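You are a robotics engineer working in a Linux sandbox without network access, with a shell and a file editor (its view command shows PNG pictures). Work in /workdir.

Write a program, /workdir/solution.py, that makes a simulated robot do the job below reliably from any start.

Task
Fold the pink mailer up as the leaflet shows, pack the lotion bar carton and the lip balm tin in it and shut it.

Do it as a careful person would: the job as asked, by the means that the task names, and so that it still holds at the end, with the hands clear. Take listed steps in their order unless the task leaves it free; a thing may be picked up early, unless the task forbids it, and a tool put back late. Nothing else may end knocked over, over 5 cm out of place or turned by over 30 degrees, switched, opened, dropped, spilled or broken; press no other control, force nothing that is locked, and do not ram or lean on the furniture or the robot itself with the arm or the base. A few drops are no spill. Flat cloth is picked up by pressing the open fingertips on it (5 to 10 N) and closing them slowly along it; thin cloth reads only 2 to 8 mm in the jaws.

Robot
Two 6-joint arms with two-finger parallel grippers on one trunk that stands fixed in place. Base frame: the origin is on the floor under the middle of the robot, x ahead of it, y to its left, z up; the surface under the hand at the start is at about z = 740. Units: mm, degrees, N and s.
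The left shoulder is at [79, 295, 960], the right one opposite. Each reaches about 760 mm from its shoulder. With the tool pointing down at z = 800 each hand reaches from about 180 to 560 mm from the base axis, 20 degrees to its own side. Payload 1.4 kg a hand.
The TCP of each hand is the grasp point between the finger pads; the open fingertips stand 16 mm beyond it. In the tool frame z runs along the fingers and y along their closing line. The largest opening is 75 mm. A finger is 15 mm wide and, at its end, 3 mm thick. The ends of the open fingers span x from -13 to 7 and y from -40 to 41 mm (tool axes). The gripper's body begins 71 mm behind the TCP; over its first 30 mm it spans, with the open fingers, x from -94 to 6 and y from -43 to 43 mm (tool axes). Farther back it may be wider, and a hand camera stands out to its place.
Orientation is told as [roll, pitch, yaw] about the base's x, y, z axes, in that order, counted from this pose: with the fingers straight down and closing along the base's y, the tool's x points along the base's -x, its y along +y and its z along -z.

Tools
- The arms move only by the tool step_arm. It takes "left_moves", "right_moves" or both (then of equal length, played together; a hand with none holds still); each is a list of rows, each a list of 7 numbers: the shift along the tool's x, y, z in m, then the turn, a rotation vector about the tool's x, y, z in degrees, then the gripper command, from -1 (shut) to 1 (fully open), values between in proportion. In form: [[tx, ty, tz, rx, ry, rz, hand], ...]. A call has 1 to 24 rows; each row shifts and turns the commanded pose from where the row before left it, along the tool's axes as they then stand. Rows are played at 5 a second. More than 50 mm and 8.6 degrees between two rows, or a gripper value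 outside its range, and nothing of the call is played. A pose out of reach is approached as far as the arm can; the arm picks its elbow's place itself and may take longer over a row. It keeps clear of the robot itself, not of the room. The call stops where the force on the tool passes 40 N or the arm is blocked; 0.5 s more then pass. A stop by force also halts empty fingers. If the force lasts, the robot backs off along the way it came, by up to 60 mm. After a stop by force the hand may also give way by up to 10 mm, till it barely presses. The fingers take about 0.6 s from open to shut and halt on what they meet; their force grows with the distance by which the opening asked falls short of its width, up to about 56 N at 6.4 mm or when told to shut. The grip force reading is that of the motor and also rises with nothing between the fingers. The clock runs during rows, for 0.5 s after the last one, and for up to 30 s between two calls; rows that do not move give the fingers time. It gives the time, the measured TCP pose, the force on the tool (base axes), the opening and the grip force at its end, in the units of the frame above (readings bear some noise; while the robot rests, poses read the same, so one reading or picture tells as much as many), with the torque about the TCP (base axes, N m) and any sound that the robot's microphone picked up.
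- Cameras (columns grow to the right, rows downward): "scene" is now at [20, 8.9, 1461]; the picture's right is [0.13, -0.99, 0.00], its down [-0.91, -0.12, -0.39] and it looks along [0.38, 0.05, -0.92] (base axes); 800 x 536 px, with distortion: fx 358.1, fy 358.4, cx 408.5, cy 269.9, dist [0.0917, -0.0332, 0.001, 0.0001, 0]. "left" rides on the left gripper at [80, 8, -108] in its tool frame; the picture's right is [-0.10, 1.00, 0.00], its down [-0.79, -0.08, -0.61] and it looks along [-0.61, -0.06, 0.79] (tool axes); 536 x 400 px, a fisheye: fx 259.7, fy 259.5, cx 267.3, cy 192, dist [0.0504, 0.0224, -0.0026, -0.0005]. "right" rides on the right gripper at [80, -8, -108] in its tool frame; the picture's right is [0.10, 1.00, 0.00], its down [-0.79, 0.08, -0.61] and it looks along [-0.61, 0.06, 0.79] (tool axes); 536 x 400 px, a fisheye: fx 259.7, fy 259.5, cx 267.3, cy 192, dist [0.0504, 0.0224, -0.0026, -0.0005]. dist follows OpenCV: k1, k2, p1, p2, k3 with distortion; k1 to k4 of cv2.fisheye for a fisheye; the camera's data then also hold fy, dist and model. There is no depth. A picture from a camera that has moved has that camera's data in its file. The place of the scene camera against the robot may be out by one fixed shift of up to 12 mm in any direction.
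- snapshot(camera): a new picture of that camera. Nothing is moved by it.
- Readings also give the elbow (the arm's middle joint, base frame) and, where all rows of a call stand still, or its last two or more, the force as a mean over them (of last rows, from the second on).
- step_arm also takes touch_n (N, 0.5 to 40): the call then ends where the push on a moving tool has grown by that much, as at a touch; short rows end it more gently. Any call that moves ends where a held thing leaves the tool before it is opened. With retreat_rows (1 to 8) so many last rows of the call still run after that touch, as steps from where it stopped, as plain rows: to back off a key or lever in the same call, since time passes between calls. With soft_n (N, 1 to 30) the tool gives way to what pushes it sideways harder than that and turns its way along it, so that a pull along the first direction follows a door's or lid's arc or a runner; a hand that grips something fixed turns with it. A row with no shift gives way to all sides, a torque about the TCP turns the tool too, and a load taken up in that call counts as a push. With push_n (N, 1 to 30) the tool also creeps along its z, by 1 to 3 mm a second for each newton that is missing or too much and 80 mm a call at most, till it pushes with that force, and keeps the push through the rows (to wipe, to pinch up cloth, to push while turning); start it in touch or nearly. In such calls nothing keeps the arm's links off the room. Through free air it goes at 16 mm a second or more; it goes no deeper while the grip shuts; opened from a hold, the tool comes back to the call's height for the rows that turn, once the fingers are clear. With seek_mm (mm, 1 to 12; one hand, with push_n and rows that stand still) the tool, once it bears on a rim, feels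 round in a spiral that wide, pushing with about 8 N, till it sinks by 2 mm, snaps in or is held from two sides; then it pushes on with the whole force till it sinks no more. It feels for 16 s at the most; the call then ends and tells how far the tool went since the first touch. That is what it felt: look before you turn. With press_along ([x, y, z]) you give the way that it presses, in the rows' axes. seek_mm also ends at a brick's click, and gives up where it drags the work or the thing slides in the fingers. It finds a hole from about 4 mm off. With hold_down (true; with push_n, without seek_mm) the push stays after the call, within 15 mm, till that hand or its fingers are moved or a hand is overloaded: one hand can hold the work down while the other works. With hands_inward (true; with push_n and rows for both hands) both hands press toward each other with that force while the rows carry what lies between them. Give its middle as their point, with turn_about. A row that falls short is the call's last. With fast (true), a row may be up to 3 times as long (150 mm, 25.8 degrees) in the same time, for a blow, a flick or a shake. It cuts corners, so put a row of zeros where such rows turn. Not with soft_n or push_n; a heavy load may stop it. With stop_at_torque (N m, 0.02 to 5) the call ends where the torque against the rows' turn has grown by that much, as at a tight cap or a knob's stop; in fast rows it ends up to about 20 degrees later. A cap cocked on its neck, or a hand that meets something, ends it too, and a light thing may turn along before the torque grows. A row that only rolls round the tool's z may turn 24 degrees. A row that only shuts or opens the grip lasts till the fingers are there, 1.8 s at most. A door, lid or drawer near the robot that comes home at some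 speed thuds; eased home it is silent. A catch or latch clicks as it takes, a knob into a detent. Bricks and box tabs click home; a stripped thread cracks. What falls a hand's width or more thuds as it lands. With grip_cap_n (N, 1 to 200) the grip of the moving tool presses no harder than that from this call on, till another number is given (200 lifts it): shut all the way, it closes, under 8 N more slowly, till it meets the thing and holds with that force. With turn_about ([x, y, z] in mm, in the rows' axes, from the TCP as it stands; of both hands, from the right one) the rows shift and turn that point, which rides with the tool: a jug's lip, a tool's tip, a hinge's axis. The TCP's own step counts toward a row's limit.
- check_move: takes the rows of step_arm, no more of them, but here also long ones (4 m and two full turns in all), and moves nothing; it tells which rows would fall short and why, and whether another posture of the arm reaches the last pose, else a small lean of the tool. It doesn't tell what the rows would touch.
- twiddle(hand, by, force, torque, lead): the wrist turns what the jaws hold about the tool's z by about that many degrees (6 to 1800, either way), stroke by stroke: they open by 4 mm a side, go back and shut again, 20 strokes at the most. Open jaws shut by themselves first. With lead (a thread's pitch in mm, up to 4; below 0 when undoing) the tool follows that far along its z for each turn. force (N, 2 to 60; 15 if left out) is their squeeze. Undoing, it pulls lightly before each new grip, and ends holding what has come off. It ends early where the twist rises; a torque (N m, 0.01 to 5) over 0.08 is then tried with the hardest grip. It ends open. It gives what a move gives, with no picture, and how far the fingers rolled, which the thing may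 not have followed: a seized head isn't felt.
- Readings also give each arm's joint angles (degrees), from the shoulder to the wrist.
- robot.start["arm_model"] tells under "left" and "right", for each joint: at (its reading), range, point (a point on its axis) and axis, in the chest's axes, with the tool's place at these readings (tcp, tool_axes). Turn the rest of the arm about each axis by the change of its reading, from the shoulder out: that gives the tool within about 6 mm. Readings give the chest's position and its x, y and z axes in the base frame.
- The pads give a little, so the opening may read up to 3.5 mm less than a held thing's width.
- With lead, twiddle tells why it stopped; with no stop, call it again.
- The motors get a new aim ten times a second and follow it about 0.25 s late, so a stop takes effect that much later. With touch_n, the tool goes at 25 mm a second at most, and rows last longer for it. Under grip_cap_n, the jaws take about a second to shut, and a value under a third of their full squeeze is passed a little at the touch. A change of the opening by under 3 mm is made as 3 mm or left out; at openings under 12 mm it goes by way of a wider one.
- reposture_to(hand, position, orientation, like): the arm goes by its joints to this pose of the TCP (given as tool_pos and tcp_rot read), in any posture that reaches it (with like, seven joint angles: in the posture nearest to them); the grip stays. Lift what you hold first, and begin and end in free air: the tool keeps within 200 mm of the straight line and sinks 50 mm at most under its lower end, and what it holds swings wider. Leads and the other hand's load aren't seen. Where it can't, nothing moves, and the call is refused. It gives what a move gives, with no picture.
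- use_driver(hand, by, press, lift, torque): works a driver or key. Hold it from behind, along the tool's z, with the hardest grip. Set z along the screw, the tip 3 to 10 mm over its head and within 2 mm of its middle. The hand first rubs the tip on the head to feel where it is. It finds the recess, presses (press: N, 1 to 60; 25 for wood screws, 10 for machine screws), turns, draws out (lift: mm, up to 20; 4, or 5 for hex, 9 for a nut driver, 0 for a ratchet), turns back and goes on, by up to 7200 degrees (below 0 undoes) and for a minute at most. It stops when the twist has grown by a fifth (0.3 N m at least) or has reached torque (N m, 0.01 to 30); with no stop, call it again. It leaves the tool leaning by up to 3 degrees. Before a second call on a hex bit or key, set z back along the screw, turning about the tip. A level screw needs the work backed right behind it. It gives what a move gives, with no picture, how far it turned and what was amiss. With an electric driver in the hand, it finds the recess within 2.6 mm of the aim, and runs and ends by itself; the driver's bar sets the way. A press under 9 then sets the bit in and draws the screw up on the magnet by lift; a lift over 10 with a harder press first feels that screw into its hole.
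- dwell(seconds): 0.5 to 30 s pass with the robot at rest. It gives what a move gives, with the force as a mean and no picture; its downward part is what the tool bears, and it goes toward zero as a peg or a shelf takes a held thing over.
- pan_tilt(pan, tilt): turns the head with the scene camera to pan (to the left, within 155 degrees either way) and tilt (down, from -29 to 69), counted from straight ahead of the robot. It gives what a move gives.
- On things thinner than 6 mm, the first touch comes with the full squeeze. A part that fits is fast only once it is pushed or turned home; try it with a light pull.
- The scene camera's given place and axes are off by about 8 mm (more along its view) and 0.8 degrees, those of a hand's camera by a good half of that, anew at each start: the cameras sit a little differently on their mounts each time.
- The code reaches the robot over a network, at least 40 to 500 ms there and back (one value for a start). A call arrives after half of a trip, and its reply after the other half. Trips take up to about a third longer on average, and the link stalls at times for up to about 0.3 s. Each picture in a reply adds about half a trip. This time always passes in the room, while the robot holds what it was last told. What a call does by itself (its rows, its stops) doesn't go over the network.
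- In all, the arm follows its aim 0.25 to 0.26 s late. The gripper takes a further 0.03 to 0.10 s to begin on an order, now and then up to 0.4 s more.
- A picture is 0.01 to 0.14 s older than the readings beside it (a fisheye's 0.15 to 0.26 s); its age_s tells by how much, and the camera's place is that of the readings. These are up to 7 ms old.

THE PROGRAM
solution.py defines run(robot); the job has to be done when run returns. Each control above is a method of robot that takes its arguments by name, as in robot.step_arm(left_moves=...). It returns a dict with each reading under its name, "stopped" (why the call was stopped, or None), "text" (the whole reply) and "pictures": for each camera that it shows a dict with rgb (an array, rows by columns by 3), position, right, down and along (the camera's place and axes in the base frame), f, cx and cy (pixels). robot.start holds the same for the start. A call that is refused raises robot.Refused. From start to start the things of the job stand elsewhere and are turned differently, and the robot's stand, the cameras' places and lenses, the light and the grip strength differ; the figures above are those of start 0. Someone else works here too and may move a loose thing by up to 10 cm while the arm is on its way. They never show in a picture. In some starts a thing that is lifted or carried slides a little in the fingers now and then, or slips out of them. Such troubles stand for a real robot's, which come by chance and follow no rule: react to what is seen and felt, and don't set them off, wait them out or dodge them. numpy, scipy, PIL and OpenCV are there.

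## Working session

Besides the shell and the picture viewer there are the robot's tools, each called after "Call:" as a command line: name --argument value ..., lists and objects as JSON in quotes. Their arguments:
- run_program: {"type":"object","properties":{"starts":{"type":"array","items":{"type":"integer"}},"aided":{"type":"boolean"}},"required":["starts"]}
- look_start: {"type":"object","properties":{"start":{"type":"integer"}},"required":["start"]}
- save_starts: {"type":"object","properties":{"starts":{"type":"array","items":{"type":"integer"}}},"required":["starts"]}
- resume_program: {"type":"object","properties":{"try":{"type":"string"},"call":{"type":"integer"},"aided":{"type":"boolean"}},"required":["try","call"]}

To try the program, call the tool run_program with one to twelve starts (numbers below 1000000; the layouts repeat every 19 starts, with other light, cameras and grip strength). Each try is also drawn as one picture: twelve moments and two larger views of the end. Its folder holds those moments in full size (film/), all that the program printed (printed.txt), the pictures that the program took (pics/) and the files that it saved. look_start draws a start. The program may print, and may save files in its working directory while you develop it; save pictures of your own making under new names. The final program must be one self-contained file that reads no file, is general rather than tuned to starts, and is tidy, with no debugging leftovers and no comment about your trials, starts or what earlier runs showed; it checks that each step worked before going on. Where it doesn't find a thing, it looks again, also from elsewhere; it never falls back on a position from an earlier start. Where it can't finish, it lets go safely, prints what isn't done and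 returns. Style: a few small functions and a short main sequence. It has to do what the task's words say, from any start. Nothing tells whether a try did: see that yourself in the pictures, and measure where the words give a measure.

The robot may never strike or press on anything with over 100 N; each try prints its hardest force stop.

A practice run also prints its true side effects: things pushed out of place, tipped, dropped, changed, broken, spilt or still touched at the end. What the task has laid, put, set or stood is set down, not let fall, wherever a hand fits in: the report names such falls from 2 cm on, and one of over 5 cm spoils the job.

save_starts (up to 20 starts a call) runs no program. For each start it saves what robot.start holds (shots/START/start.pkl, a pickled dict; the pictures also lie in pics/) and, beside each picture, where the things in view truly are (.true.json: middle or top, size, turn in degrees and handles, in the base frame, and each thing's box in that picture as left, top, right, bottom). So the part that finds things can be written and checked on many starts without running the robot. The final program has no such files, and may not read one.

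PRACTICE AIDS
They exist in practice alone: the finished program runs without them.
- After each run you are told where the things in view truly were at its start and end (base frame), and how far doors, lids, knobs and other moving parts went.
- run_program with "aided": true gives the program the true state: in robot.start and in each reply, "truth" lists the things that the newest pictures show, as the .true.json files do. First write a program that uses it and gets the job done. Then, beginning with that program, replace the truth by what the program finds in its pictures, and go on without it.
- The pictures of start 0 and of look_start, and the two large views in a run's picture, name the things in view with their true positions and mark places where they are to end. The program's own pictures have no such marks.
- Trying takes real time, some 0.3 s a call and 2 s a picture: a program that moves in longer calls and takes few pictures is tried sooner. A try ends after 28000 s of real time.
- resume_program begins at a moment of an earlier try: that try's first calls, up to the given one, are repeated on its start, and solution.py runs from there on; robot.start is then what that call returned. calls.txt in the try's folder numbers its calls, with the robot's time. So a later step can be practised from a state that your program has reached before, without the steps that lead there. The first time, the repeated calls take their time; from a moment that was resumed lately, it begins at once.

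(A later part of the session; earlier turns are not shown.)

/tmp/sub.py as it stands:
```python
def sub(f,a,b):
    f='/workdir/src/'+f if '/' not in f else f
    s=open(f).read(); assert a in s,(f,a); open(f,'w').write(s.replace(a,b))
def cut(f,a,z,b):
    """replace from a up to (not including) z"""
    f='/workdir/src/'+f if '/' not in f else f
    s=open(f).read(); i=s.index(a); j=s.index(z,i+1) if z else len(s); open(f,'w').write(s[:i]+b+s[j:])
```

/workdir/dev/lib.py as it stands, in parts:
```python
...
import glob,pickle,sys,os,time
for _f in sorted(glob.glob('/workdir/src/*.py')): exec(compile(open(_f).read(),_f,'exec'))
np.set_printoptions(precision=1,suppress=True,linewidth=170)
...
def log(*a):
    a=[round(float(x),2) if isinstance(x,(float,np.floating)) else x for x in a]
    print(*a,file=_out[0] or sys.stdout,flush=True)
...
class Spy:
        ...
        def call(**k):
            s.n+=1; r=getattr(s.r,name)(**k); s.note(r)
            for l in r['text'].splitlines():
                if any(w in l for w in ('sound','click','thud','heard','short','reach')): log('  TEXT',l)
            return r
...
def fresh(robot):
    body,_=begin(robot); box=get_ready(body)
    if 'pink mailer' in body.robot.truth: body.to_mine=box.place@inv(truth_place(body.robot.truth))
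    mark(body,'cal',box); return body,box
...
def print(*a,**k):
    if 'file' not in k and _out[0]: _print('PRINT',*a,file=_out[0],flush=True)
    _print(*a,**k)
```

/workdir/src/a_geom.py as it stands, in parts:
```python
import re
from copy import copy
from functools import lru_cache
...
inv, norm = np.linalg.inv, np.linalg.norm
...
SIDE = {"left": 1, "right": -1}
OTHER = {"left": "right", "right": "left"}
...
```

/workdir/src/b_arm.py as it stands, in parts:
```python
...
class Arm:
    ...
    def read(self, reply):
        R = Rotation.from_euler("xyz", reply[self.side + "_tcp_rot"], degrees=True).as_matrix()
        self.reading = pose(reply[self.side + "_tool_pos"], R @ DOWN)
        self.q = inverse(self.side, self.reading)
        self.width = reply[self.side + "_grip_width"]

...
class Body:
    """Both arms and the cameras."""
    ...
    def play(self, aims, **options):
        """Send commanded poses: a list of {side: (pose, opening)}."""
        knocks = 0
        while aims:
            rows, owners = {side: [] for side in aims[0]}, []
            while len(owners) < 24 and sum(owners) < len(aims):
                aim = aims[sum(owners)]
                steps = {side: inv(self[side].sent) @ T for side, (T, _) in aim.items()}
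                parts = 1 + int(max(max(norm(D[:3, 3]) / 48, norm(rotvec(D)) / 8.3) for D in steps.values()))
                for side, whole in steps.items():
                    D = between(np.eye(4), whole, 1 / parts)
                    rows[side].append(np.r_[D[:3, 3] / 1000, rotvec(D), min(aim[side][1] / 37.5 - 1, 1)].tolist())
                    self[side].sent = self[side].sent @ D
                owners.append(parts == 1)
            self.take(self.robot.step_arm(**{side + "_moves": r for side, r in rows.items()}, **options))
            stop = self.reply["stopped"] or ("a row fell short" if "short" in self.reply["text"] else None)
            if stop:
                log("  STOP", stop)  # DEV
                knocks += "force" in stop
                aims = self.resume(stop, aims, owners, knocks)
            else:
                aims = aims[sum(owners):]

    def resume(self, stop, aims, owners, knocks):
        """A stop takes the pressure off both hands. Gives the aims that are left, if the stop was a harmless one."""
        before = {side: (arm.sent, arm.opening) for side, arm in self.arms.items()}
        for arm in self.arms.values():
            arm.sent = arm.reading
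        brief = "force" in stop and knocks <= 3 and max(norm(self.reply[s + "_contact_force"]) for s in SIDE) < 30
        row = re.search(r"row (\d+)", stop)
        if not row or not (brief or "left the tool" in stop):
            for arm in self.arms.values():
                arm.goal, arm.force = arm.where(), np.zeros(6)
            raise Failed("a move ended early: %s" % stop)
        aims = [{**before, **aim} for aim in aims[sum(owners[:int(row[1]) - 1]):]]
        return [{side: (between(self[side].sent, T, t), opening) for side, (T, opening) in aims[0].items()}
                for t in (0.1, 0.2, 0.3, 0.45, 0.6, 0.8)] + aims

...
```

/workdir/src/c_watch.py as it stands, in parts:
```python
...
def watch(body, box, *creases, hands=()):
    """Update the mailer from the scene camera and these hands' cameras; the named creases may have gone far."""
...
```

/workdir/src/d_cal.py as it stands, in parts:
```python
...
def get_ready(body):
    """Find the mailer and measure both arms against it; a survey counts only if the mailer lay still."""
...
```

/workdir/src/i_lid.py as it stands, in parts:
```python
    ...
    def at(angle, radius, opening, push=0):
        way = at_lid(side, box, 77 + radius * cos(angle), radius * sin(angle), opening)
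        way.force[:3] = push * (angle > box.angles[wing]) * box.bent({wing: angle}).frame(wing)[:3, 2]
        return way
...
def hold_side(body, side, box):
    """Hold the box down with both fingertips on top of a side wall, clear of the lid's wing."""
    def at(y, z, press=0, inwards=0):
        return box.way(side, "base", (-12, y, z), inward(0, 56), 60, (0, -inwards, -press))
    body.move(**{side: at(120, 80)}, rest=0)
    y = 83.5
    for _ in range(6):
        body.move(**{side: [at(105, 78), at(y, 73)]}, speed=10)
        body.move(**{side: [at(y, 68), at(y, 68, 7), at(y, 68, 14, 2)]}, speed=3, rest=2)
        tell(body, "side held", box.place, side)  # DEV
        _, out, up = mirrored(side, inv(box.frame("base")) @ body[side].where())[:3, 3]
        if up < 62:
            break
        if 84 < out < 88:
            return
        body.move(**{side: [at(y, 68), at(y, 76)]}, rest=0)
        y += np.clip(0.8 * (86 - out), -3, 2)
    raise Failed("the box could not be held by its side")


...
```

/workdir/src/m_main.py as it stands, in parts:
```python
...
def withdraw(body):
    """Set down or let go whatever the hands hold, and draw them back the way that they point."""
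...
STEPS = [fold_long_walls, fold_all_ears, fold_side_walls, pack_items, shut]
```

```bash
cd /workdir; python3 - <<'E'
exec(open('/tmp/sub.py').read())
sub('i_lid.py','''at(y, 68, 7), at(y, 68, 14, 2)]}, speed=3, rest=2)
''','''at(y, 68, 7), at(y, 68, 14, 0.8)]}, speed=3, rest=3)
        watch(body, box, hands=[OTHER[side]])
''')
sub('i_lid.py','y = 83.5','y = 84')
sub('i_lid.py','if 84 < out < 88:','if 83.3 < out < 88:')
sub('i_lid.py','y += np.clip(0.8 * (86 - out), -3, 2)','y += np.clip(0.8 * (85.7 - out), -2, 2)')
sub('b_arm.py','knocks += "force" in stop','knocks += "left the tool" not in stop')
sub('b_arm.py','''        brief = "force" in stop and knocks <= 3 and max(norm(self.reply[s + "_contact_force"]) for s in SIDE) < 30
''','''        force = max(norm(self.reply[side + "_contact_force"]) for side in SIDE)
        brief = re.search("force|blocked", stop) and knocks <= 3 and force < 30
''')
s=open('src/m_main.py').read()
s=s[:s.index('STEPS = ')]+'''STEPS = [("stand the front and back walls up", fold_long_walls),
         ("fold the ears in", fold_all_ears),
         ("roll and lock the side walls", fold_side_walls),
         ("pack the carton and the tin", pack_items),
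         ("shut the lid", shut)]


def run(robot):
    body, done = Body(robot), 0
    try:
        box = get_ready(body)
        for name, step in STEPS:
            step(body, box)
            print("Done:", name)
            done += 1
    except (Failed, robot.Refused) as trouble:
        print("Stopped: %s. Not done: %s." % (trouble, "; ".join(name for name, _ in STEPS[done:])))
        with suppress(Failed, robot.Refused):
            withdraw(body)
'''
open('src/m_main.py','w').write(s)
sub('a_geom.py','import re\n','''"""Fold the pink mailer, pack the lotion bar carton and the lip balm tin in it, and shut it.

Both arms are first measured against the flat blank with their cameras. A model of the mailer's panels is
then fitted to the pictures before and after each fold, and a fold that did not take is repeated.
"""
import re
from contextlib import suppress
''')
E
cat > dev/build.py <<'E'
import glob,re,subprocess,sys
s=''.join(open(f).read() for f in sorted(glob.glob('/workdir/src/*.py')))
s=''.join(l for l in s.splitlines(True) if not l.rstrip().endswith('# DEV'))
assert not re.search(r'\b(log|tell|shot|diff|truth)\(',s.replace('np.log(',''))
compile(s,'s','exec'); open('/workdir/solution.py','w').write(s)
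print(len(s.splitlines()),'lines; longest',max(map(len,s.splitlines())))
subprocess.call([sys.executable,'-m','pyflakes','/workdir/solution.py'])
E
cat > dev/full.py <<'E'
import sys; sys.path.insert(0,'/workdir/dev')
from lib import *
@quiet
def run(robot):
    body,box=fresh(robot)
    for _,f in STEPS: f(body,box)
    log('DONE')
E
python3 dev/build.py; python3 -c "import solution"; cp dev/full.py solution.py
```

```text
1666 lines; longest 143
python3.13: No module named pyflakes
```

```bash
cd /workdir; sed -i '/pyflakes/d' dev/build.py; python3 dev/build.py
```

```text
1666 lines; longest 143
```

Call:
run_program --starts '[54,57,58,59,60,61,62,63,64,65,66,67]'

```text
start 54: the program ran to its end; ended at 858 s after 500 calls; force stops 1, the hardest at 40 N; side effects: none; picture: runs/088_start54/film.png
truly, at the start (base frame, mm): pink mailer middle [345.0, -4.0, 741.0], turned -87.0 degrees; lotion bar carton middle [459.0, 332.0, 749.0], turned -81.0 degrees; pink mailer inside top [349.0, -4.0, 743.0], turned -87.0 degrees; lip balm tin middle [450.0, -263.0, 748.0], turned -105.0 degrees; pink mailer left wall top middle [337.0, 148.0, 741.0], turned to -0.0 degrees (shut 90.0, open 0.0); pink mailer left inner wall middle [335.0, 181.0, 741.0], turned to -0.0 degrees (shut 90.0, open 0.0); pink mailer left outer wall middle [339.0, 114.0, 741.0], turned to -0.0 degrees (shut 90.0, open 0.0); pink mailer left front ear middle [259.0, 99.0, 741.0], turned to -0.0 degrees (shut 90.0, open 0.0); pink mailer left back ear middle [420.0, 107.0, 741.0], turned to 0.0 degrees (shut 90.0, open 0.0); pink mailer front wall middle [263.0, -9.0, 741.0], turned to 0.0 degrees (shut 90.0, open 0.0); pink mailer back wall middle [427.0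, 0.0, 741.0], turned to -0.0 degrees (shut 90.0, open 0.0); pink mailer left lid wing middle [502.0, 103.0, 741.0], turned to 0.0 degrees (shut 90.0, open 0.0); pink mailer lid middle [507.0, 4.0, 741.0], turned to -0.0 degrees (shut 90.0, open 0.0); pink mailer right front ear middle [270.0, -116.0, 741.0], turned to -0.0 degrees (shut 90.0, open 0.0); pink mailer right outer wall middle [351.0, -123.0, 741.0], turned to -0.0 degrees (shut 90.0, open 0.0); pink mailer right back ear middle [431.0, -107.0, 741.0], turned to 0.0 degrees (shut 90.0, open 0.0)
truly, at the end (base frame, mm): pink mailer left wall top middle [418.0, 96.0, 802.0], turned to 93.0 degrees (shut 90.0, open 0.0); pink mailer right wall top middle [407.0, -74.0, 803.0], turned to 90.2 degrees (shut 90.0, open 0.0); pink mailer left outer wall middle [418.0, 100.0, 772.0], turned to 89.6 degrees (shut 90.0, open 0.0); pink mailer left inner wall middle [417.0, 92.0, 772.0], turned to 86.4 degrees (shut 90.0, open 0.0); pink mailer right outer wall middle [407.0, -77.0, 772.0], turned to 89.5 degrees (shut 90.0, open 0.0); pink mailer right inner wall middle [407.0, -70.0, 773.0], turned to 89.2 degrees (shut 90.0, open 0.0); pink mailer lid middle [413.0, 11.0, 800.0], turned to 91.5 degrees (shut 90.0, open 0.0); pink mailer front wall middle [361.0, 14.0, 772.0], turned to 89.3 degrees (shut 90.0, open 0.0); pink mailer back wall middle [463.0, 8.0, 772.0], turned to 91.1 degrees (shut 90.0, open 0.0); mailer leaflet middle [786.0, 122.0, 873.0], turned -92.0 degrees
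truly, parts that move: pink mailer left wall top turns from 90 (shut) to 0 (open) degrees: -0 at the start, -0.4 to 98.2 on the way, 93 at the end; pink mailer left inner wall turns from 90 (shut) to 0 (open) degrees: -0 at the start, -0 to 107.6 on the way, 86.4 at the end; pink mailer left outer wall turns from 90 (shut) to 0 (open) degrees: -0 at the start, -0 to 90.5 on the way, 89.6 at the end; pink mailer left front ear turns from 90 (shut) to 0 (open) degrees: -0 at the start, -22.8 to 172 on the way, 89.5 at the end; pink mailer left back ear turns from 90 (shut) to 0 (open) degrees: 0 at the start, -44.4 to 172 on the way, 89.5 at the end; pink mailer front wall turns from 90 (shut) to 0 (open) degrees: 0 at the start, 0 to 146.9 on the way, 89.3 at the end; pink mailer back wall turns from 90 (shut) to 0 (open) degrees: -0 at the start, -0 to 153 on the way, 91.1 at the end; pink mailer left lid wing turns from 90 (shut) to 0 (open) degrees: 0 at the start, -0.3 to 172 on the way, 99.1 at the end
Done: stand the front and back walls up
Done: fold the ears in
Done: roll and lock the side walls
Done: pack the carton and the tin
Done: shut the lid

start 57: the program ran to its end; ended at 1051 s after 527 calls; force stops 0; side effects: none; picture: runs/088_start57/film.png
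truly, at the start (base frame, mm): pink mailer middle [286.0, 73.0, 741.0], turned -77.0 degrees; lotion bar carton middle [354.0, 320.0, 749.0], turned -67.0 degrees; pink mailer inside top [290.0, 74.0, 743.0], turned -77.0 degrees; lip balm tin middle [362.0, -288.0, 748.0], turned -95.0 degrees; pink mailer left outer wall middle [259.0, 189.0, 741.0], turned to -0.0 degrees (shut 90.0, open 0.0); pink mailer left wall top middle [251.0, 222.0, 741.0], turned to -0.0 degrees (shut 90.0, open 0.0); pink mailer left back ear middle [340.0, 196.0, 741.0], turned to 0.0 degrees (shut 90.0, open 0.0); pink mailer left inner wall middle [244.0, 254.0, 741.0], turned to -0.0 degrees (shut 90.0, open 0.0); pink mailer right front ear middle [232.0, -50.0, 741.0], turned to -0.0 degrees (shut 90.0, open 0.0); pink mailer right outer wall middle [313.0, -43.0, 741.0], turned to -0.0 degrees (shut 90.0, open 0.0); pink mailer left front ear middle [183.0, 159.0, 741.0], turned to -0.0 degrees (shut 90.0, open 0.0); pink mailer right wall top middle [321.0, -76.0, 741.0], turned to -0.0 degrees (shut 90.0, open 0.0); pink mailer right inner wall middle [328.0, -108.0, 741.0], turned to -0.0 degrees (shut 90.0, open 0.0); pink mailer back wall middle [366.0, 91.0, 741.0], turned to -0.0 degrees (shut 90.0, open 0.0); pink mailer left lid wing middle [422.0, 206.0, 741.0], turned to 0.0 degrees (shut 90.0, open 0.0); pink mailer front wall middle [206.0, 54.0, 741.0], turned to 0.0 degrees (shut 90.0, open 0.0)
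truly, at the end (base frame, mm): pink mailer left wall top middle [399.0, 79.0, 802.0], turned to 90.8 degrees (shut 90.0, open 0.0); pink mailer right wall top middle [390.0, -91.0, 803.0], turned to 90.1 degrees (shut 90.0, open 0.0); pink mailer left outer wall middle [399.0, 82.0, 772.0], turned to 89.6 degrees (shut 90.0, open 0.0); pink mailer right outer wall middle [389.0, -95.0, 772.0], turned to 89.5 degrees (shut 90.0, open 0.0); pink mailer left inner wall middle [399.0, 75.0, 773.0], turned to 88.5 degrees (shut 90.0, open 0.0); pink mailer right inner wall middle [390.0, -87.0, 773.0], turned to 89.2 degrees (shut 90.0, open 0.0); pink mailer right lid wing middle [392.0, -78.0, 779.0], turned to 103.3 degrees (shut 90.0, open 0.0); pink mailer lid middle [395.0, -6.0, 800.0], turned to 91.4 degrees (shut 90.0, open 0.0); pink mailer front wall middle [343.0, -3.0, 772.0], turned to 89.3 degrees (shut 90.0, open 0.0); pink mailer tuck flap middle [346.0, -3.0, 771.0], turned to 88.1 degrees (shut 90.0, open 0.0); pink mailer back wall middle [445.0, -9.0, 772.0], turned to 91.2 degrees (shut 90.0, open 0.0); mailer leaflet middle [691.0, 115.0, 873.0], turned -81.0 degrees
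truly, parts that move: pink mailer left outer wall turns from 90 (shut) to 0 (open) degrees: -0 at the start, -0 to 90.4 on the way, 89.6 at the end; pink mailer left wall top turns from 90 (shut) to 0 (open) degrees: -0 at the start, -0.4 to 98.8 on the way, 90.8 at the end; pink mailer left back ear turns from 90 (shut) to 0 (open) degrees: 0 at the start, -54.1 to 172 on the way, 89.5 at the end; pink mailer left inner wall turns from 90 (shut) to 0 (open) degrees: -0 at the start, -0 to 109.4 on the way, 88.5 at the end; pink mailer right front ear turns from 90 (shut) to 0 (open) degrees: -0 at the start, -22.7 to 172 on the way, 89.4 at the end; pink mailer right outer wall turns from 90 (shut) to 0 (open) degrees: -0 at the start, -0 to 90.4 on the way, 89.5 at the end; pink mailer left front ear turns from 90 (shut) to 0 (open) degrees: -0 at the start, -22.7 to 172 on the way, 89.9 at the end; pink mailer right wall top turns from 90 (shut) to 0 (open) degrees: -0 at the start, -0 to 98.7 on the way, 90.1 at the end
Done: stand the front and back walls up
Done: fold the ears in
Done: roll and lock the side walls
Done: pack the carton and the tin
Done: shut the lid

start 58: the program ran to its end; ended at 1010 s after 495 calls; force stops 1, the hardest at 40 N; side effects: none; picture: runs/088_start58/film.png
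truly, at the start (base frame, mm): pink mailer middle [363.0, -16.0, 741.0], turned -82.0 degrees; lotion bar carton middle [462.0, 233.0, 749.0], turned -62.0 degrees; pink mailer inside top [367.0, -15.0, 743.0], turned -82.0 degrees; lip balm tin middle [494.0, -371.0, 748.0], turned -109.0 degrees; pink mailer left inner wall middle [336.0, 168.0, 741.0], turned to -0.0 degrees (shut 90.0, open 0.0); pink mailer left wall top middle [341.0, 136.0, 741.0], turned to -0.0 degrees (shut 90.0, open 0.0); pink mailer right inner wall middle [391.0, -199.0, 741.0], turned to -0.0 degrees (shut 90.0, open 0.0); pink mailer left outer wall middle [346.0, 102.0, 741.0], turned to -0.0 degrees (shut 90.0, open 0.0); pink mailer left front ear middle [268.0, 79.0, 741.0], turned to -0.0 degrees (shut 90.0, open 0.0); pink mailer right wall top middle [386.0, -167.0, 741.0], turned to -0.0 degrees (shut 90.0, open 0.0); pink mailer left back ear middle [427.0, 103.0, 741.0], turned to 0.0 degrees (shut 90.0, open 0.0)
truly, at the end (base frame, mm): pink mailer left wall top middle [403.0, 74.0, 802.0], turned to 94.7 degrees (shut 90.0, open 0.0); pink mailer right wall top middle [392.0, -96.0, 803.0], turned to 90.0 degrees (shut 90.0, open 0.0); pink mailer left outer wall middle [403.0, 78.0, 772.0], turned to 89.6 degrees (shut 90.0, open 0.0); pink mailer left inner wall middle [402.0, 71.0, 772.0], turned to 84.6 degrees (shut 90.0, open 0.0); pink mailer right outer wall middle [392.0, -99.0, 772.0], turned to 89.5 degrees (shut 90.0, open 0.0); pink mailer right inner wall middle [392.0, -92.0, 773.0], turned to 89.3 degrees (shut 90.0, open 0.0); pink mailer lid middle [398.0, -11.0, 800.0], turned to 91.5 degrees (shut 90.0, open 0.0); pink mailer front wall middle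 [345.0, -7.0, 772.0], turned to 89.3 degrees (shut 90.0, open 0.0); pink mailer back wall middle [448.0, -14.0, 772.0], turned to 91.1 degrees (shut 90.0, open 0.0); mailer leaflet middle [785.0, -75.0, 873.0], turned -84.0 degrees
truly, parts that move: pink mailer left inner wall turns from 90 (shut) to 0 (open) degrees: -0 at the start, -0 to 107 on the way, 84.6 at the end; pink mailer left wall top turns from 90 (shut) to 0 (open) degrees: -0 at the start, -0.5 to 98.8 on the way, 94.7 at the end; pink mailer right inner wall turns from 90 (shut) to 0 (open) degrees: -0 at the start, -0 to 103.9 on the way, 89.3 at the end; pink mailer left outer wall turns from 90 (shut) to 0 (open) degrees: -0 at the start, -0 to 90.4 on the way, 89.6 at the end; pink mailer left front ear turns from 90 (shut) to 0 (open) degrees: -0 at the start, -19.8 to 172 on the way, 89.4 at the end; pink mailer right wall top turns from 90 (shut) to 0 (open) degrees: -0 at the start, -0 to 98.5 on the way, 90 at the end; pink mailer left back ear turns from 90 (shut) to 0 (open) degrees: 0 at the start, -53.6 to 172 on the way, 89.5 at the end; pink mailer left lid wing turns from 90 (shut) to 0 (open) degrees: 0 at the start, -0.5 to 172 on the way, 99.8 at the end
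Done: stand the front and back walls up
Done: fold the ears in
Done: roll and lock the side walls
Done: pack the carton and the tin
Done: shut the lid

start 59: the program ran to its end; ended at 894 s after 523 calls; force stops 0; side effects: none; picture: runs/088_start59/film.png
truly, at the start (base frame, mm): pink mailer middle [314.0, 91.0, 741.0], turned -97.0 degrees; lotion bar carton middle [415.0, 339.0, 749.0], turned -85.0 degrees; pink mailer inside top [318.0, 90.0, 743.0], turned -97.0 degrees; lip balm tin middle [442.0, -291.0, 748.0], turned -63.0 degrees; pink mailer left outer wall middle [328.0, 209.0, 741.0], turned to -0.0 degrees (shut 90.0, open 0.0); pink mailer right inner wall middle [292.0, -94.0, 741.0], turned to -0.0 degrees (shut 90.0, open 0.0); pink mailer right wall top middle [296.0, -61.0, 741.0], turned to -0.0 degrees (shut 90.0, open 0.0); pink mailer left wall top middle [332.0, 243.0, 741.0], turned to -0.0 degrees (shut 90.0, open 0.0); pink mailer right outer wall middle [300.0, -27.0, 741.0], turned to -0.0 degrees (shut 90.0, open 0.0); pink mailer left inner wall middle [336.0, 275.0, 741.0], turned to -0.0 degrees (shut 90.0, open 0.0); pink mailer left back ear middle [407.0, 188.0, 741.0], turned to 0.0 degrees (shut 90.0, open 0.0); pink mailer right back ear middle [382.0, -25.0, 741.0], turned to 0.0 degrees (shut 90.0, open 0.0); pink mailer left front ear middle [247.0, 207.0, 741.0], turned to -0.0 degrees (shut 90.0, open 0.0); pink mailer right front ear middle [222.0, -6.0, 741.0], turned to -0.0 degrees (shut 90.0, open 0.0); pink mailer back wall middle [396.0, 81.0, 741.0], turned to -0.0 degrees (shut 90.0, open 0.0); pink mailer front wall middle [233.0, 100.0, 741.0], turned to 0.0 degrees (shut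 90.0, open 0.0)
truly, at the end (base frame, mm): pink mailer left wall top middle [405.0, 98.0, 802.0], turned to 90.6 degrees (shut 90.0, open 0.0); pink mailer right wall top middle [394.0, -72.0, 802.0], turned to 90.8 degrees (shut 90.0, open 0.0); pink mailer left outer wall middle [405.0, 101.0, 772.0], turned to 89.5 degrees (shut 90.0, open 0.0); pink mailer left inner wall middle [405.0, 94.0, 773.0], turned to 88.7 degrees (shut 90.0, open 0.0); pink mailer right outer wall middle [394.0, -75.0, 772.0], turned to 89.5 degrees (shut 90.0, open 0.0); pink mailer right inner wall middle [394.0, -68.0, 773.0], turned to 88.6 degrees (shut 90.0, open 0.0); pink mailer lid middle [400.0, 13.0, 800.0], turned to 91.5 degrees (shut 90.0, open 0.0); pink mailer front wall middle [348.0, 16.0, 772.0], turned to 89.3 degrees (shut 90.0, open 0.0); pink mailer back wall middle [450.0, 10.0, 772.0], turned to 91.1 degrees (shut 90.0, open 0.0); mailer leaflet middle [751.0, 27.0, 873.0], turned -85.0 degrees
truly, parts that move: pink mailer left outer wall turns from 90 (shut) to 0 (open) degrees: -0 at the start, -0 to 90.4 on the way, 89.5 at the end; pink mailer right inner wall turns from 90 (shut) to 0 (open) degrees: -0 at the start, -0 to 106 on the way, 88.6 at the end; pink mailer right wall top turns from 90 (shut) to 0 (open) degrees: -0 at the start, -0.4 to 98.8 on the way, 90.8 at the end; pink mailer left wall top turns from 90 (shut) to 0 (open) degrees: -0 at the start, -0 to 98.8 on the way, 90.6 at the end; pink mailer right outer wall turns from 90 (shut) to 0 (open) degrees: -0 at the start, -0 to 90.4 on the way, 89.5 at the end; pink mailer left inner wall turns from 90 (shut) to 0 (open) degrees: -0 at the start, -0 to 106.8 on the way, 88.7 at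 the end; pink mailer left back ear turns from 90 (shut) to 0 (open) degrees: 0 at the start, -58.3 to 172 on the way, 89.4 at the end; pink mailer right back ear turns from 90 (shut) to 0 (open) degrees: 0 at the start, -58.3 to 172 on the way, 89.5 at the end
Done: stand the front and back walls up
Done: fold the ears in
Done: roll and lock the side walls
Done: pack the carton and the tin
Done: shut the lid

start 60: the program ran to its end; ended at 997 s after 470 calls; force stops 0; side effects: none; picture: runs/088_start60/film.png
truly, at the start (base frame, mm): pink mailer middle [383.0, 40.0, 741.0], turned -87.0 degrees; lotion bar carton middle [511.0, 355.0, 749.0], turned -98.0 degrees; pink mailer inside top [387.0, 40.0, 743.0], turned -87.0 degrees; lip balm tin middle [510.0, -287.0, 748.0], turned -111.0 degrees; pink mailer left front ear middle [298.0, 143.0, 741.0], turned to -0.0 degrees (shut 90.0, open 0.0); pink mailer left outer wall middle [378.0, 159.0, 741.0], turned to -0.0 degrees (shut 90.0, open 0.0); pink mailer left wall top middle [376.0, 192.0, 741.0], turned to -0.0 degrees (shut 90.0, open 0.0); pink mailer front wall middle [302.0, 36.0, 741.0], turned to -0.0 degrees (shut 90.0, open 0.0); pink mailer left inner wall middle [374.0, 225.0, 741.0], turned to -0.0 degrees (shut 90.0, open 0.0); pink mailer left back ear middle [459.0, 151.0, 741.0], turned to 0.0 degrees (shut 90.0, open 0.0); pink mailer back wall middle [465.0, 44.0, 741.0], turned to -0.0 degrees (shut 90.0, open 0.0); pink mailer right front ear middle [308.0, -71.0, 741.0], turned to -0.0 degrees (shut 90.0, open 0.0); pink mailer right outer wall middle [389.0, -79.0, 741.0], turned to -0.0 degrees (shut 90.0, open 0.0); pink mailer left lid wing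 middle [541.0, 147.0, 741.0], turned to 0.0 degrees (shut 90.0, open 0.0); pink mailer lid middle [546.0, 47.0, 741.0], turned to -0.0 degrees (shut 90.0, open 0.0); pink mailer right back ear middle [469.0, -64.0, 741.0], turned to 0.0 degrees (shut 90.0, open 0.0)
truly, at the end (base frame, mm): pink mailer right wall top middle [409.0, -98.0, 802.0], turned to 90.5 degrees (shut 90.0, open 0.0); pink mailer left wall top middle [415.0, 72.0, 802.0], turned to 91.4 degrees (shut 90.0, open 0.0); pink mailer right outer wall middle [409.0, -101.0, 772.0], turned to 89.5 degrees (shut 90.0, open 0.0); pink mailer left outer wall middle [415.0, 76.0, 772.0], turned to 89.6 degrees (shut 90.0, open 0.0); pink mailer right inner wall middle [410.0, -94.0, 773.0], turned to 88.8 degrees (shut 90.0, open 0.0); pink mailer left inner wall middle [415.0, 69.0, 773.0], turned to 87.9 degrees (shut 90.0, open 0.0); pink mailer lid middle [413.0, -13.0, 800.0], turned to 91.4 degrees (shut 90.0, open 0.0); pink mailer front wall middle [360.0, -11.0, 772.0], turned to 89.2 degrees (shut 90.0, open 0.0); pink mailer tuck flap middle [363.0, -11.0, 771.0], turned to 88.1 degrees (shut 90.0, open 0.0); pink mailer back wall middle [463.0, -14.0, 772.0], turned to 91.2 degrees (shut 90.0, open 0.0); mailer leaflet middle [798.0, 40.0, 873.0], turned -84.0 degrees
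truly, parts that move: pink mailer left front ear turns from 90 (shut) to 0 (open) degrees: -0 at the start, -18.9 to 172 on the way, 89.5 at the end; pink mailer left outer wall turns from 90 (shut) to 0 (open) degrees: -0 at the start, -0.2 to 90.5 on the way, 89.6 at the end; pink mailer left wall top turns from 90 (shut) to 0 (open) degrees: -0 at the start, -0.5 to 98.4 on the way, 91.4 at the end; pink mailer front wall turns from 90 (shut) to 0 (open) degrees: -0 at the start, -0 to 145.4 on the way, 89.2 at the end; pink mailer left inner wall turns from 90 (shut) to 0 (open) degrees: -0 at the start, -0 to 108.6 on the way, 87.9 at the end; pink mailer left back ear turns from 90 (shut) to 0 (open) degrees: 0 at the start, -51.8 to 172 on the way, 89.5 at the end; pink mailer back wall turns from 90 (shut) to 0 (open) degrees: -0 at the start, -0 to 154.9 on the way, 91.2 at the end; pink mailer right front ear turns from 90 (shut) to 0 (open) degrees: -0 at the start, -18.9 to 170.5 on the way, 89.4 at the end
Done: stand the front and back walls up
Done: fold the ears in
Done: roll and lock the side walls
Done: pack the carton and the tin
Done: shut the lid

start 61: the program ran to its end; ended at 848 s after 463 calls; force stops 0; side effects: none; picture: runs/088_start61/film.png
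truly, at the start (base frame, mm): pink mailer middle [407.0, 9.0, 741.0], turned -100.0 degrees; lotion bar carton middle [462.0, 334.0, 749.0], turned -61.0 degrees; pink mailer inside top [411.0, 8.0, 743.0], turned -100.0 degrees; lip balm tin middle [483.0, -285.0, 748.0], turned -87.0 degrees; pink mailer right front ear middle [309.0, -83.0, 741.0], turned to -0.0 degrees (shut 90.0, open 0.0); pink mailer right wall top middle [380.0, -141.0, 741.0], turned to -0.0 degrees (shut 90.0, open 0.0); pink mailer right outer wall middle [386.0, -108.0, 741.0], turned to -0.0 degrees (shut 90.0, open 0.0); pink mailer right inner wall middle [375.0, -174.0, 741.0], turned to -0.0 degrees (shut 90.0, open 0.0); pink mailer front wall middle [327.0, 23.0, 741.0], turned to 0.0 degrees (shut 90.0, open 0.0); pink mailer right back ear middle [468.0, -111.0, 741.0], turned to 0.0 degrees (shut 90.0, open 0.0); pink mailer back wall middle [488.0, -5.0, 741.0], turned to -0.0 degrees (shut 90.0, open 0.0); pink mailer right lid wing middle [550.0, -117.0, 741.0], turned to 0.0 degrees (shut 90.0, open 0.0); pink mailer left front ear middle [346.0, 129.0, 741.0], turned to -0.0 degrees (shut 90.0, open 0.0); pink mailer left outer wall middle [428.0, 126.0, 741.0], turned to -0.0 degrees (shut 90.0, open 0.0); pink mailer lid middle [567.0, -19.0, 741.0], turned to -0.0 degrees (shut 90.0, open 0.0); pink mailer left back ear middle [505.0, 101.0, 741.0], turned to 0.0 degrees (shut 90.0, open 0.0)
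truly, at the end (base frame, mm): pink mailer right wall top middle [397.0, -89.0, 802.0], turned to 90.7 degrees (shut 90.0, open 0.0); pink mailer left wall top middle [408.0, 81.0, 802.0], turned to 94.1 degrees (shut 90.0, open 0.0); pink mailer right outer wall middle [396.0, -92.0, 772.0], turned to 89.5 degrees (shut 90.0, open 0.0); pink mailer left outer wall middle [409.0, 85.0, 772.0], turned to 89.6 degrees (shut 90.0, open 0.0); pink mailer right inner wall middle [397.0, -85.0, 773.0], turned to 88.6 degrees (shut 90.0, open 0.0); pink mailer left inner wall middle [408.0, 77.0, 772.0], turned to 85.2 degrees (shut 90.0, open 0.0); pink mailer left lid wing middle [409.0, 69.0, 778.0], turned to 99.2 degrees (shut 90.0, open 0.0); pink mailer lid middle [403.0, -4.0, 800.0], turned to 91.5 degrees (shut 90.0, open 0.0); pink mailer front wall middle [351.0, 0.0, 772.0], turned to 89.3 degrees (shut 90.0, open 0.0); pink mailer back wall middle [453.0, -7.0, 772.0], turned to 91.1 degrees (shut 90.0, open 0.0); mailer leaflet middle [748.0, 149.0, 873.0], turned -75.0 degrees
truly, parts that move: pink mailer right front ear turns from 90 (shut) to 0 (open) degrees: -0 at the start, -18.7 to 168.1 on the way, 89.4 at the end; pink mailer right wall top turns from 90 (shut) to 0 (open) degrees: -0 at the start, -0.4 to 98.8 on the way, 90.7 at the end; pink mailer right outer wall turns from 90 (shut) to 0 (open) degrees: -0 at the start, -0 to 90.4 on the way, 89.5 at the end; pink mailer right inner wall turns from 90 (shut) to 0 (open) degrees: -0 at the start, -0 to 109.3 on the way, 88.6 at the end; pink mailer front wall turns from 90 (shut) to 0 (open) degrees: 0 at the start, 0 to 145.3 on the way, 89.3 at the end; pink mailer right back ear turns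 from 90 (shut) to 0 (open) degrees: 0 at the start, -45.3 to 167.6 on the way, 89.5 at the end; pink mailer back wall turns from 90 (shut) to 0 (open) degrees: -0 at the start, -0 to 153.2 on the way, 91.1 at the end; pink mailer right lid wing turns from 90 (shut) to 0 (open) degrees: 0 at the start, 0 to 172 on the way, 103.3 at the end
Done: stand the front and back walls up
Done: fold the ears in
Done: roll and lock the side walls
Done: pack the carton and the tin
Done: shut the lid

start 62: the program ran to its end; ended at 847 s after 488 calls; force stops 0; side effects: none; picture: runs/088_start62/film.png
truly, at the start (base frame, mm): pink mailer middle [448.0, -75.0, 741.0], turned -62.0 degrees; lotion bar carton middle [542.0, 263.0, 749.0], turned -123.0 degrees; pink mailer inside top [452.0, -73.0, 743.0], turned -62.0 degrees; lip balm tin middle [557.0, -346.0, 748.0], turned -69.0 degrees; pink mailer left inner wall middle [362.0, 90.0, 741.0], turned to -0.0 degrees (shut 90.0, open 0.0); pink mailer left wall top middle [377.0, 60.0, 741.0], turned to -0.0 degrees (shut 90.0, open 0.0); pink mailer left outer wall middle [393.0, 30.0, 741.0], turned to -0.0 degrees (shut 90.0, open 0.0); pink mailer left front ear middle [327.0, -17.0, 741.0], turned to -0.0 degrees (shut 90.0, open 0.0); pink mailer left back ear middle [470.0, 57.0, 741.0], turned to 0.0 degrees (shut 90.0, open 0.0); pink mailer front wall middle [376.0, -113.0, 741.0], turned to 0.0 degrees (shut 90.0, open 0.0); pink mailer left lid wing middle [546.0, 88.0, 741.0], turned to 0.0 degrees (shut 90.0, open 0.0); pink mailer back wall middle [521.0, -37.0, 741.0], turned to -0.0 degrees (shut 90.0, open 0.0); pink mailer lid middle [592.0, 0.0, 741.0], turned to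 -0.0 degrees (shut 90.0, open 0.0); pink mailer right front ear middle [426.0, -208.0, 741.0], turned to -0.0 degrees (shut 90.0, open 0.0); pink mailer right outer wall middle [503.0, -181.0, 741.0], turned to -0.0 degrees (shut 90.0, open 0.0); pink mailer right back ear middle [569.0, -133.0, 741.0], turned to 0.0 degrees (shut 90.0, open 0.0)
truly, at the end (base frame, mm): pink mailer left wall top middle [419.0, 104.0, 802.0], turned to 90.7 degrees (shut 90.0, open 0.0); pink mailer right wall top middle [404.0, -66.0, 803.0], turned to 90.4 degrees (shut 90.0, open 0.0); pink mailer left outer wall middle [419.0, 107.0, 772.0], turned to 89.5 degrees (shut 90.0, open 0.0); pink mailer left inner wall middle [418.0, 100.0, 773.0], turned to 88.7 degrees (shut 90.0, open 0.0); pink mailer right outer wall middle [404.0, -69.0, 772.0], turned to 89.5 degrees (shut 90.0, open 0.0); pink mailer right inner wall middle [405.0, -62.0, 773.0], turned to 89.0 degrees (shut 90.0, open 0.0); pink mailer lid middle [412.0, 19.0, 800.0], turned to 91.4 degrees (shut 90.0, open 0.0); pink mailer front wall middle [360.0, 23.0, 772.0], turned to 89.2 degrees (shut 90.0, open 0.0); pink mailer back wall middle [462.0, 15.0, 772.0], turned to 91.2 degrees (shut 90.0, open 0.0)
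truly, parts that move: pink mailer left inner wall turns from 90 (shut) to 0 (open) degrees: -0 at the start, -0 to 106.7 on the way, 88.7 at the end; pink mailer left wall top turns from 90 (shut) to 0 (open) degrees: -0 at the start, -0.5 to 98.1 on the way, 90.7 at the end; pink mailer left outer wall turns from 90 (shut) to 0 (open) degrees: -0 at the start, -1.2 to 90.4 on the way, 89.5 at the end; pink mailer left front ear turns from 90 (shut) to 0 (open) degrees: -0 at the start, -19.7 to 170.8 on the way, 89.4 at the end; pink mailer left back ear turns from 90 (shut) to 0 (open) degrees: 0 at the start, -38.2 to 169 on the way, 89.5 at the end; pink mailer front wall turns from 90 (shut) to 0 (open) degrees: 0 at the start, 0 to 145.7 on the way, 89.2 at the end; pink mailer left lid wing turns from 90 (shut) to 0 (open) degrees: 0 at the start, 0 to 172 on the way, 99.3 at the end; pink mailer back wall turns from 90 (shut) to 0 (open) degrees: -0 at the start, -0 to 151.7 on the way, 91.2 at the end
Done: stand the front and back walls up
Done: fold the ears in
Done: roll and lock the side walls
Done: pack the carton and the tin
Done: shut the lid

start 63: the program ran to its end; ended at 986 s after 486 calls; force stops 0; side effects: none; picture: runs/088_start63/film.png
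truly, at the start (base frame, mm): pink mailer middle [391.0, -99.0, 741.0], turned -109.0 degrees; lotion bar carton middle [503.0, 255.0, 749.0], turned -74.0 degrees; pink mailer inside top [395.0, -100.0, 743.0], turned -109.0 degrees; lip balm tin middle [514.0, -352.0, 748.0], turned -105.0 degrees; pink mailer left front ear middle [349.0, 29.0, 741.0], turned to -0.0 degrees (shut 90.0, open 0.0); pink mailer front wall middle [314.0, -73.0, 741.0], turned to 0.0 degrees (shut 90.0, open 0.0); pink mailer left outer wall middle [429.0, 14.0, 741.0], turned to -0.0 degrees (shut 90.0, open 0.0); pink mailer left wall top middle [440.0, 46.0, 741.0], turned to -0.0 degrees (shut 90.0, open 0.0); pink mailer left inner wall middle [450.0, 77.0, 741.0], turned to -0.0 degrees (shut 90.0, open 0.0); pink mailer right inner wall middle [332.0, -275.0, 741.0], turned to -0.0 degrees (shut 90.0, open 0.0); pink mailer right front ear middle [281.0, -175.0, 741.0], turned to -0.0 degrees (shut 90.0, open 0.0); pink mailer left back ear middle [502.0, -22.0, 741.0], turned to 0.0 degrees (shut 90.0, open 0.0); pink mailer right wall top middle [342.0, -244.0, 741.0], turned to -0.0 degrees (shut 90.0, open 0.0); pink mailer back wall middle [469.0, -125.0, 741.0], turned to -0.0 degrees (shut 90.0, open 0.0); pink mailer right outer wall middle [353.0, -212.0, 741.0], turned to -0.0 degrees (shut 90.0, open 0.0); pink mailer right back ear middle [433.0, -226.0, 741.0], turned to 0.0 degrees (shut 90.0, open 0.0)
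truly, at the end (base frame, mm): pink mailer left wall top middle [403.0, 84.0, 802.0], turned to 93.9 degrees (shut 90.0, open 0.0); pink mailer right wall top middle [390.0, -86.0, 802.0], turned to 90.8 degrees (shut 90.0, open 0.0); pink mailer left outer wall middle [403.0, 88.0, 772.0], turned to 89.6 degrees (shut 90.0, open 0.0); pink mailer right outer wall middle [390.0, -89.0, 772.0], turned to 89.5 degrees (shut 90.0, open 0.0); pink mailer left inner wall middle [403.0, 80.0, 772.0], turned to 85.4 degrees (shut 90.0, open 0.0); pink mailer left lid wing middle [403.0, 72.0, 778.0], turned to 99.6 degrees (shut 90.0, open 0.0); pink mailer right inner wall middle [390.0, -82.0, 773.0], turned to 88.5 degrees (shut 90.0, open 0.0); pink mailer lid middle [397.0, -1.0, 800.0], turned to 91.4 degrees (shut 90.0, open 0.0); pink mailer front wall middle [345.0, 3.0, 772.0], turned to 89.2 degrees (shut 90.0, open 0.0); pink mailer back wall middle [447.0, -5.0, 772.0], turned to 91.2 degrees (shut 90.0, open 0.0)
truly, parts that move: pink mailer left front ear turns from 90 (shut) to 0 (open) degrees: -0 at the start, -19 to 172 on the way, 89.5 at the end; pink mailer front wall turns from 90 (shut) to 0 (open) degrees: 0 at the start, 0 to 145.5 on the way, 89.2 at the end; pink mailer left outer wall turns from 90 (shut) to 0 (open) degrees: -0 at the start, -0 to 90.4 on the way, 89.6 at the end; pink mailer left wall top turns from 90 (shut) to 0 (open) degrees: -0 at the start, -0 to 98.2 on the way, 93.9 at the end; pink mailer left inner wall turns from 90 (shut) to 0 (open) degrees: -0 at the start, -0 to 109.3 on the way, 85.4 at the end; pink mailer right inner wall turns from 90 (shut) to 0 (open) degrees: -0 at the start, -0 to 109.1 on the way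, 88.5 at the end; pink mailer right front ear turns from 90 (shut) to 0 (open) degrees: -0 at the start, -19 to 168.5 on the way, 89.4 at the end; pink mailer left back ear turns from 90 (shut) to 0 (open) degrees: 0 at the start, -43.9 to 172 on the way, 89.4 at the end
Done: stand the front and back walls up
Done: fold the ears in
Done: roll and lock the side walls
Done: pack the carton and the tin
Trouble: the box could not be held by its side
Done: shut the lid

start 64: the program ran to its end; ended at 834 s after 495 calls; force stops 0; side effects: none; picture: runs/088_start64/film.png
truly, at the start (base frame, mm): pink mailer middle [451.0, -112.0, 741.0], turned -119.0 degrees; lotion bar carton middle [564.0, 212.0, 749.0], turned -99.0 degrees; pink mailer inside top [454.0, -114.0, 743.0], turned -119.0 degrees; lip balm tin middle [575.0, -368.0, 748.0], turned -84.0 degrees; pink mailer right inner wall middle [360.0, -274.0, 741.0], turned to -0.0 degrees (shut 90.0, open 0.0); pink mailer right wall top middle [376.0, -245.0, 741.0], turned to -0.0 degrees (shut 90.0, open 0.0); pink mailer right outer wall middle [393.0, -216.0, 741.0], turned to -0.0 degrees (shut 90.0, open 0.0); pink mailer right back ear middle [469.0, -245.0, 741.0], turned to 0.0 degrees (shut 90.0, open 0.0)
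truly, at the end (base frame, mm): pink mailer left wall top middle [416.0, 75.0, 802.0], turned to 93.9 degrees (shut 90.0, open 0.0); pink mailer right wall top middle [403.0, -95.0, 802.0], turned to 91.3 degrees (shut 90.0, open 0.0); pink mailer left outer wall middle [417.0, 78.0, 772.0], turned to 89.6 degrees (shut 90.0, open 0.0); pink mailer right outer wall middle [402.0, -98.0, 772.0], turned to 89.6 degrees (shut 90.0, open 0.0); pink mailer left inner wall middle [416.0, 71.0, 772.0], turned to 85.4 degrees (shut 90.0, open 0.0); pink mailer left lid wing middle [417.0, 63.0, 778.0], turned to 98.8 degrees (shut 90.0, open 0.0); pink mailer right inner wall middle [403.0, -91.0, 773.0], turned to 88.0 degrees (shut 90.0, open 0.0); pink mailer lid middle [410.0, -10.0, 800.0], turned to 91.5 degrees (shut 90.0, open 0.0); pink mailer front wall middle [358.0, -6.0, 772.0], turned to 89.3 degrees (shut 90.0, open 0.0); pink mailer back wall middle [460.0, -14.0, 772.0], turned to 91.1 degrees (shut 90.0, open 0.0)
truly, parts that move: pink mailer right inner wall turns from 90 (shut) to 0 (open) degrees: -0 at the start, -0 to 108.4 on the way, 88 at the end; pink mailer right wall top turns from 90 (shut) to 0 (open) degrees: -0 at the start, -0.6 to 98.6 on the way, 91.3 at the end; pink mailer right outer wall turns from 90 (shut) to 0 (open) degrees: -0 at the start, -0 to 90.4 on the way, 89.6 at the end; pink mailer right back ear turns from 90 (shut) to 0 (open) degrees: 0 at the start, -46.8 to 170.6 on the way, 89.4 at the end; pink mailer right front ear turns from 90 (shut) to 0 (open) degrees: -0 at the start, -22.1 to 168.3 on the way, 89.4 at the end; pink mailer right lid wing turns from 90 (shut) to 0 (open) degrees: 0 at the start, 0 to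 172 on the way, 103.3 at the end; pink mailer back wall turns from 90 (shut) to 0 (open) degrees: -0 at the start, -0 to 153.9 on the way, 91.1 at the end; pink mailer front wall turns from 90 (shut) to 0 (open) degrees: 0 at the start, 0 to 146.7 on the way, 89.3 at the end
Done: stand the front and back walls up
Done: fold the ears in
Done: roll and lock the side walls
Trouble: the lotion bar carton is not in the fingers
Done: pack the carton and the tin
Done: shut the lid

start 65: the program ran to its end; ended at 818 s after 482 calls; force stops 0; side effects: none; picture: runs/088_start65/film.png
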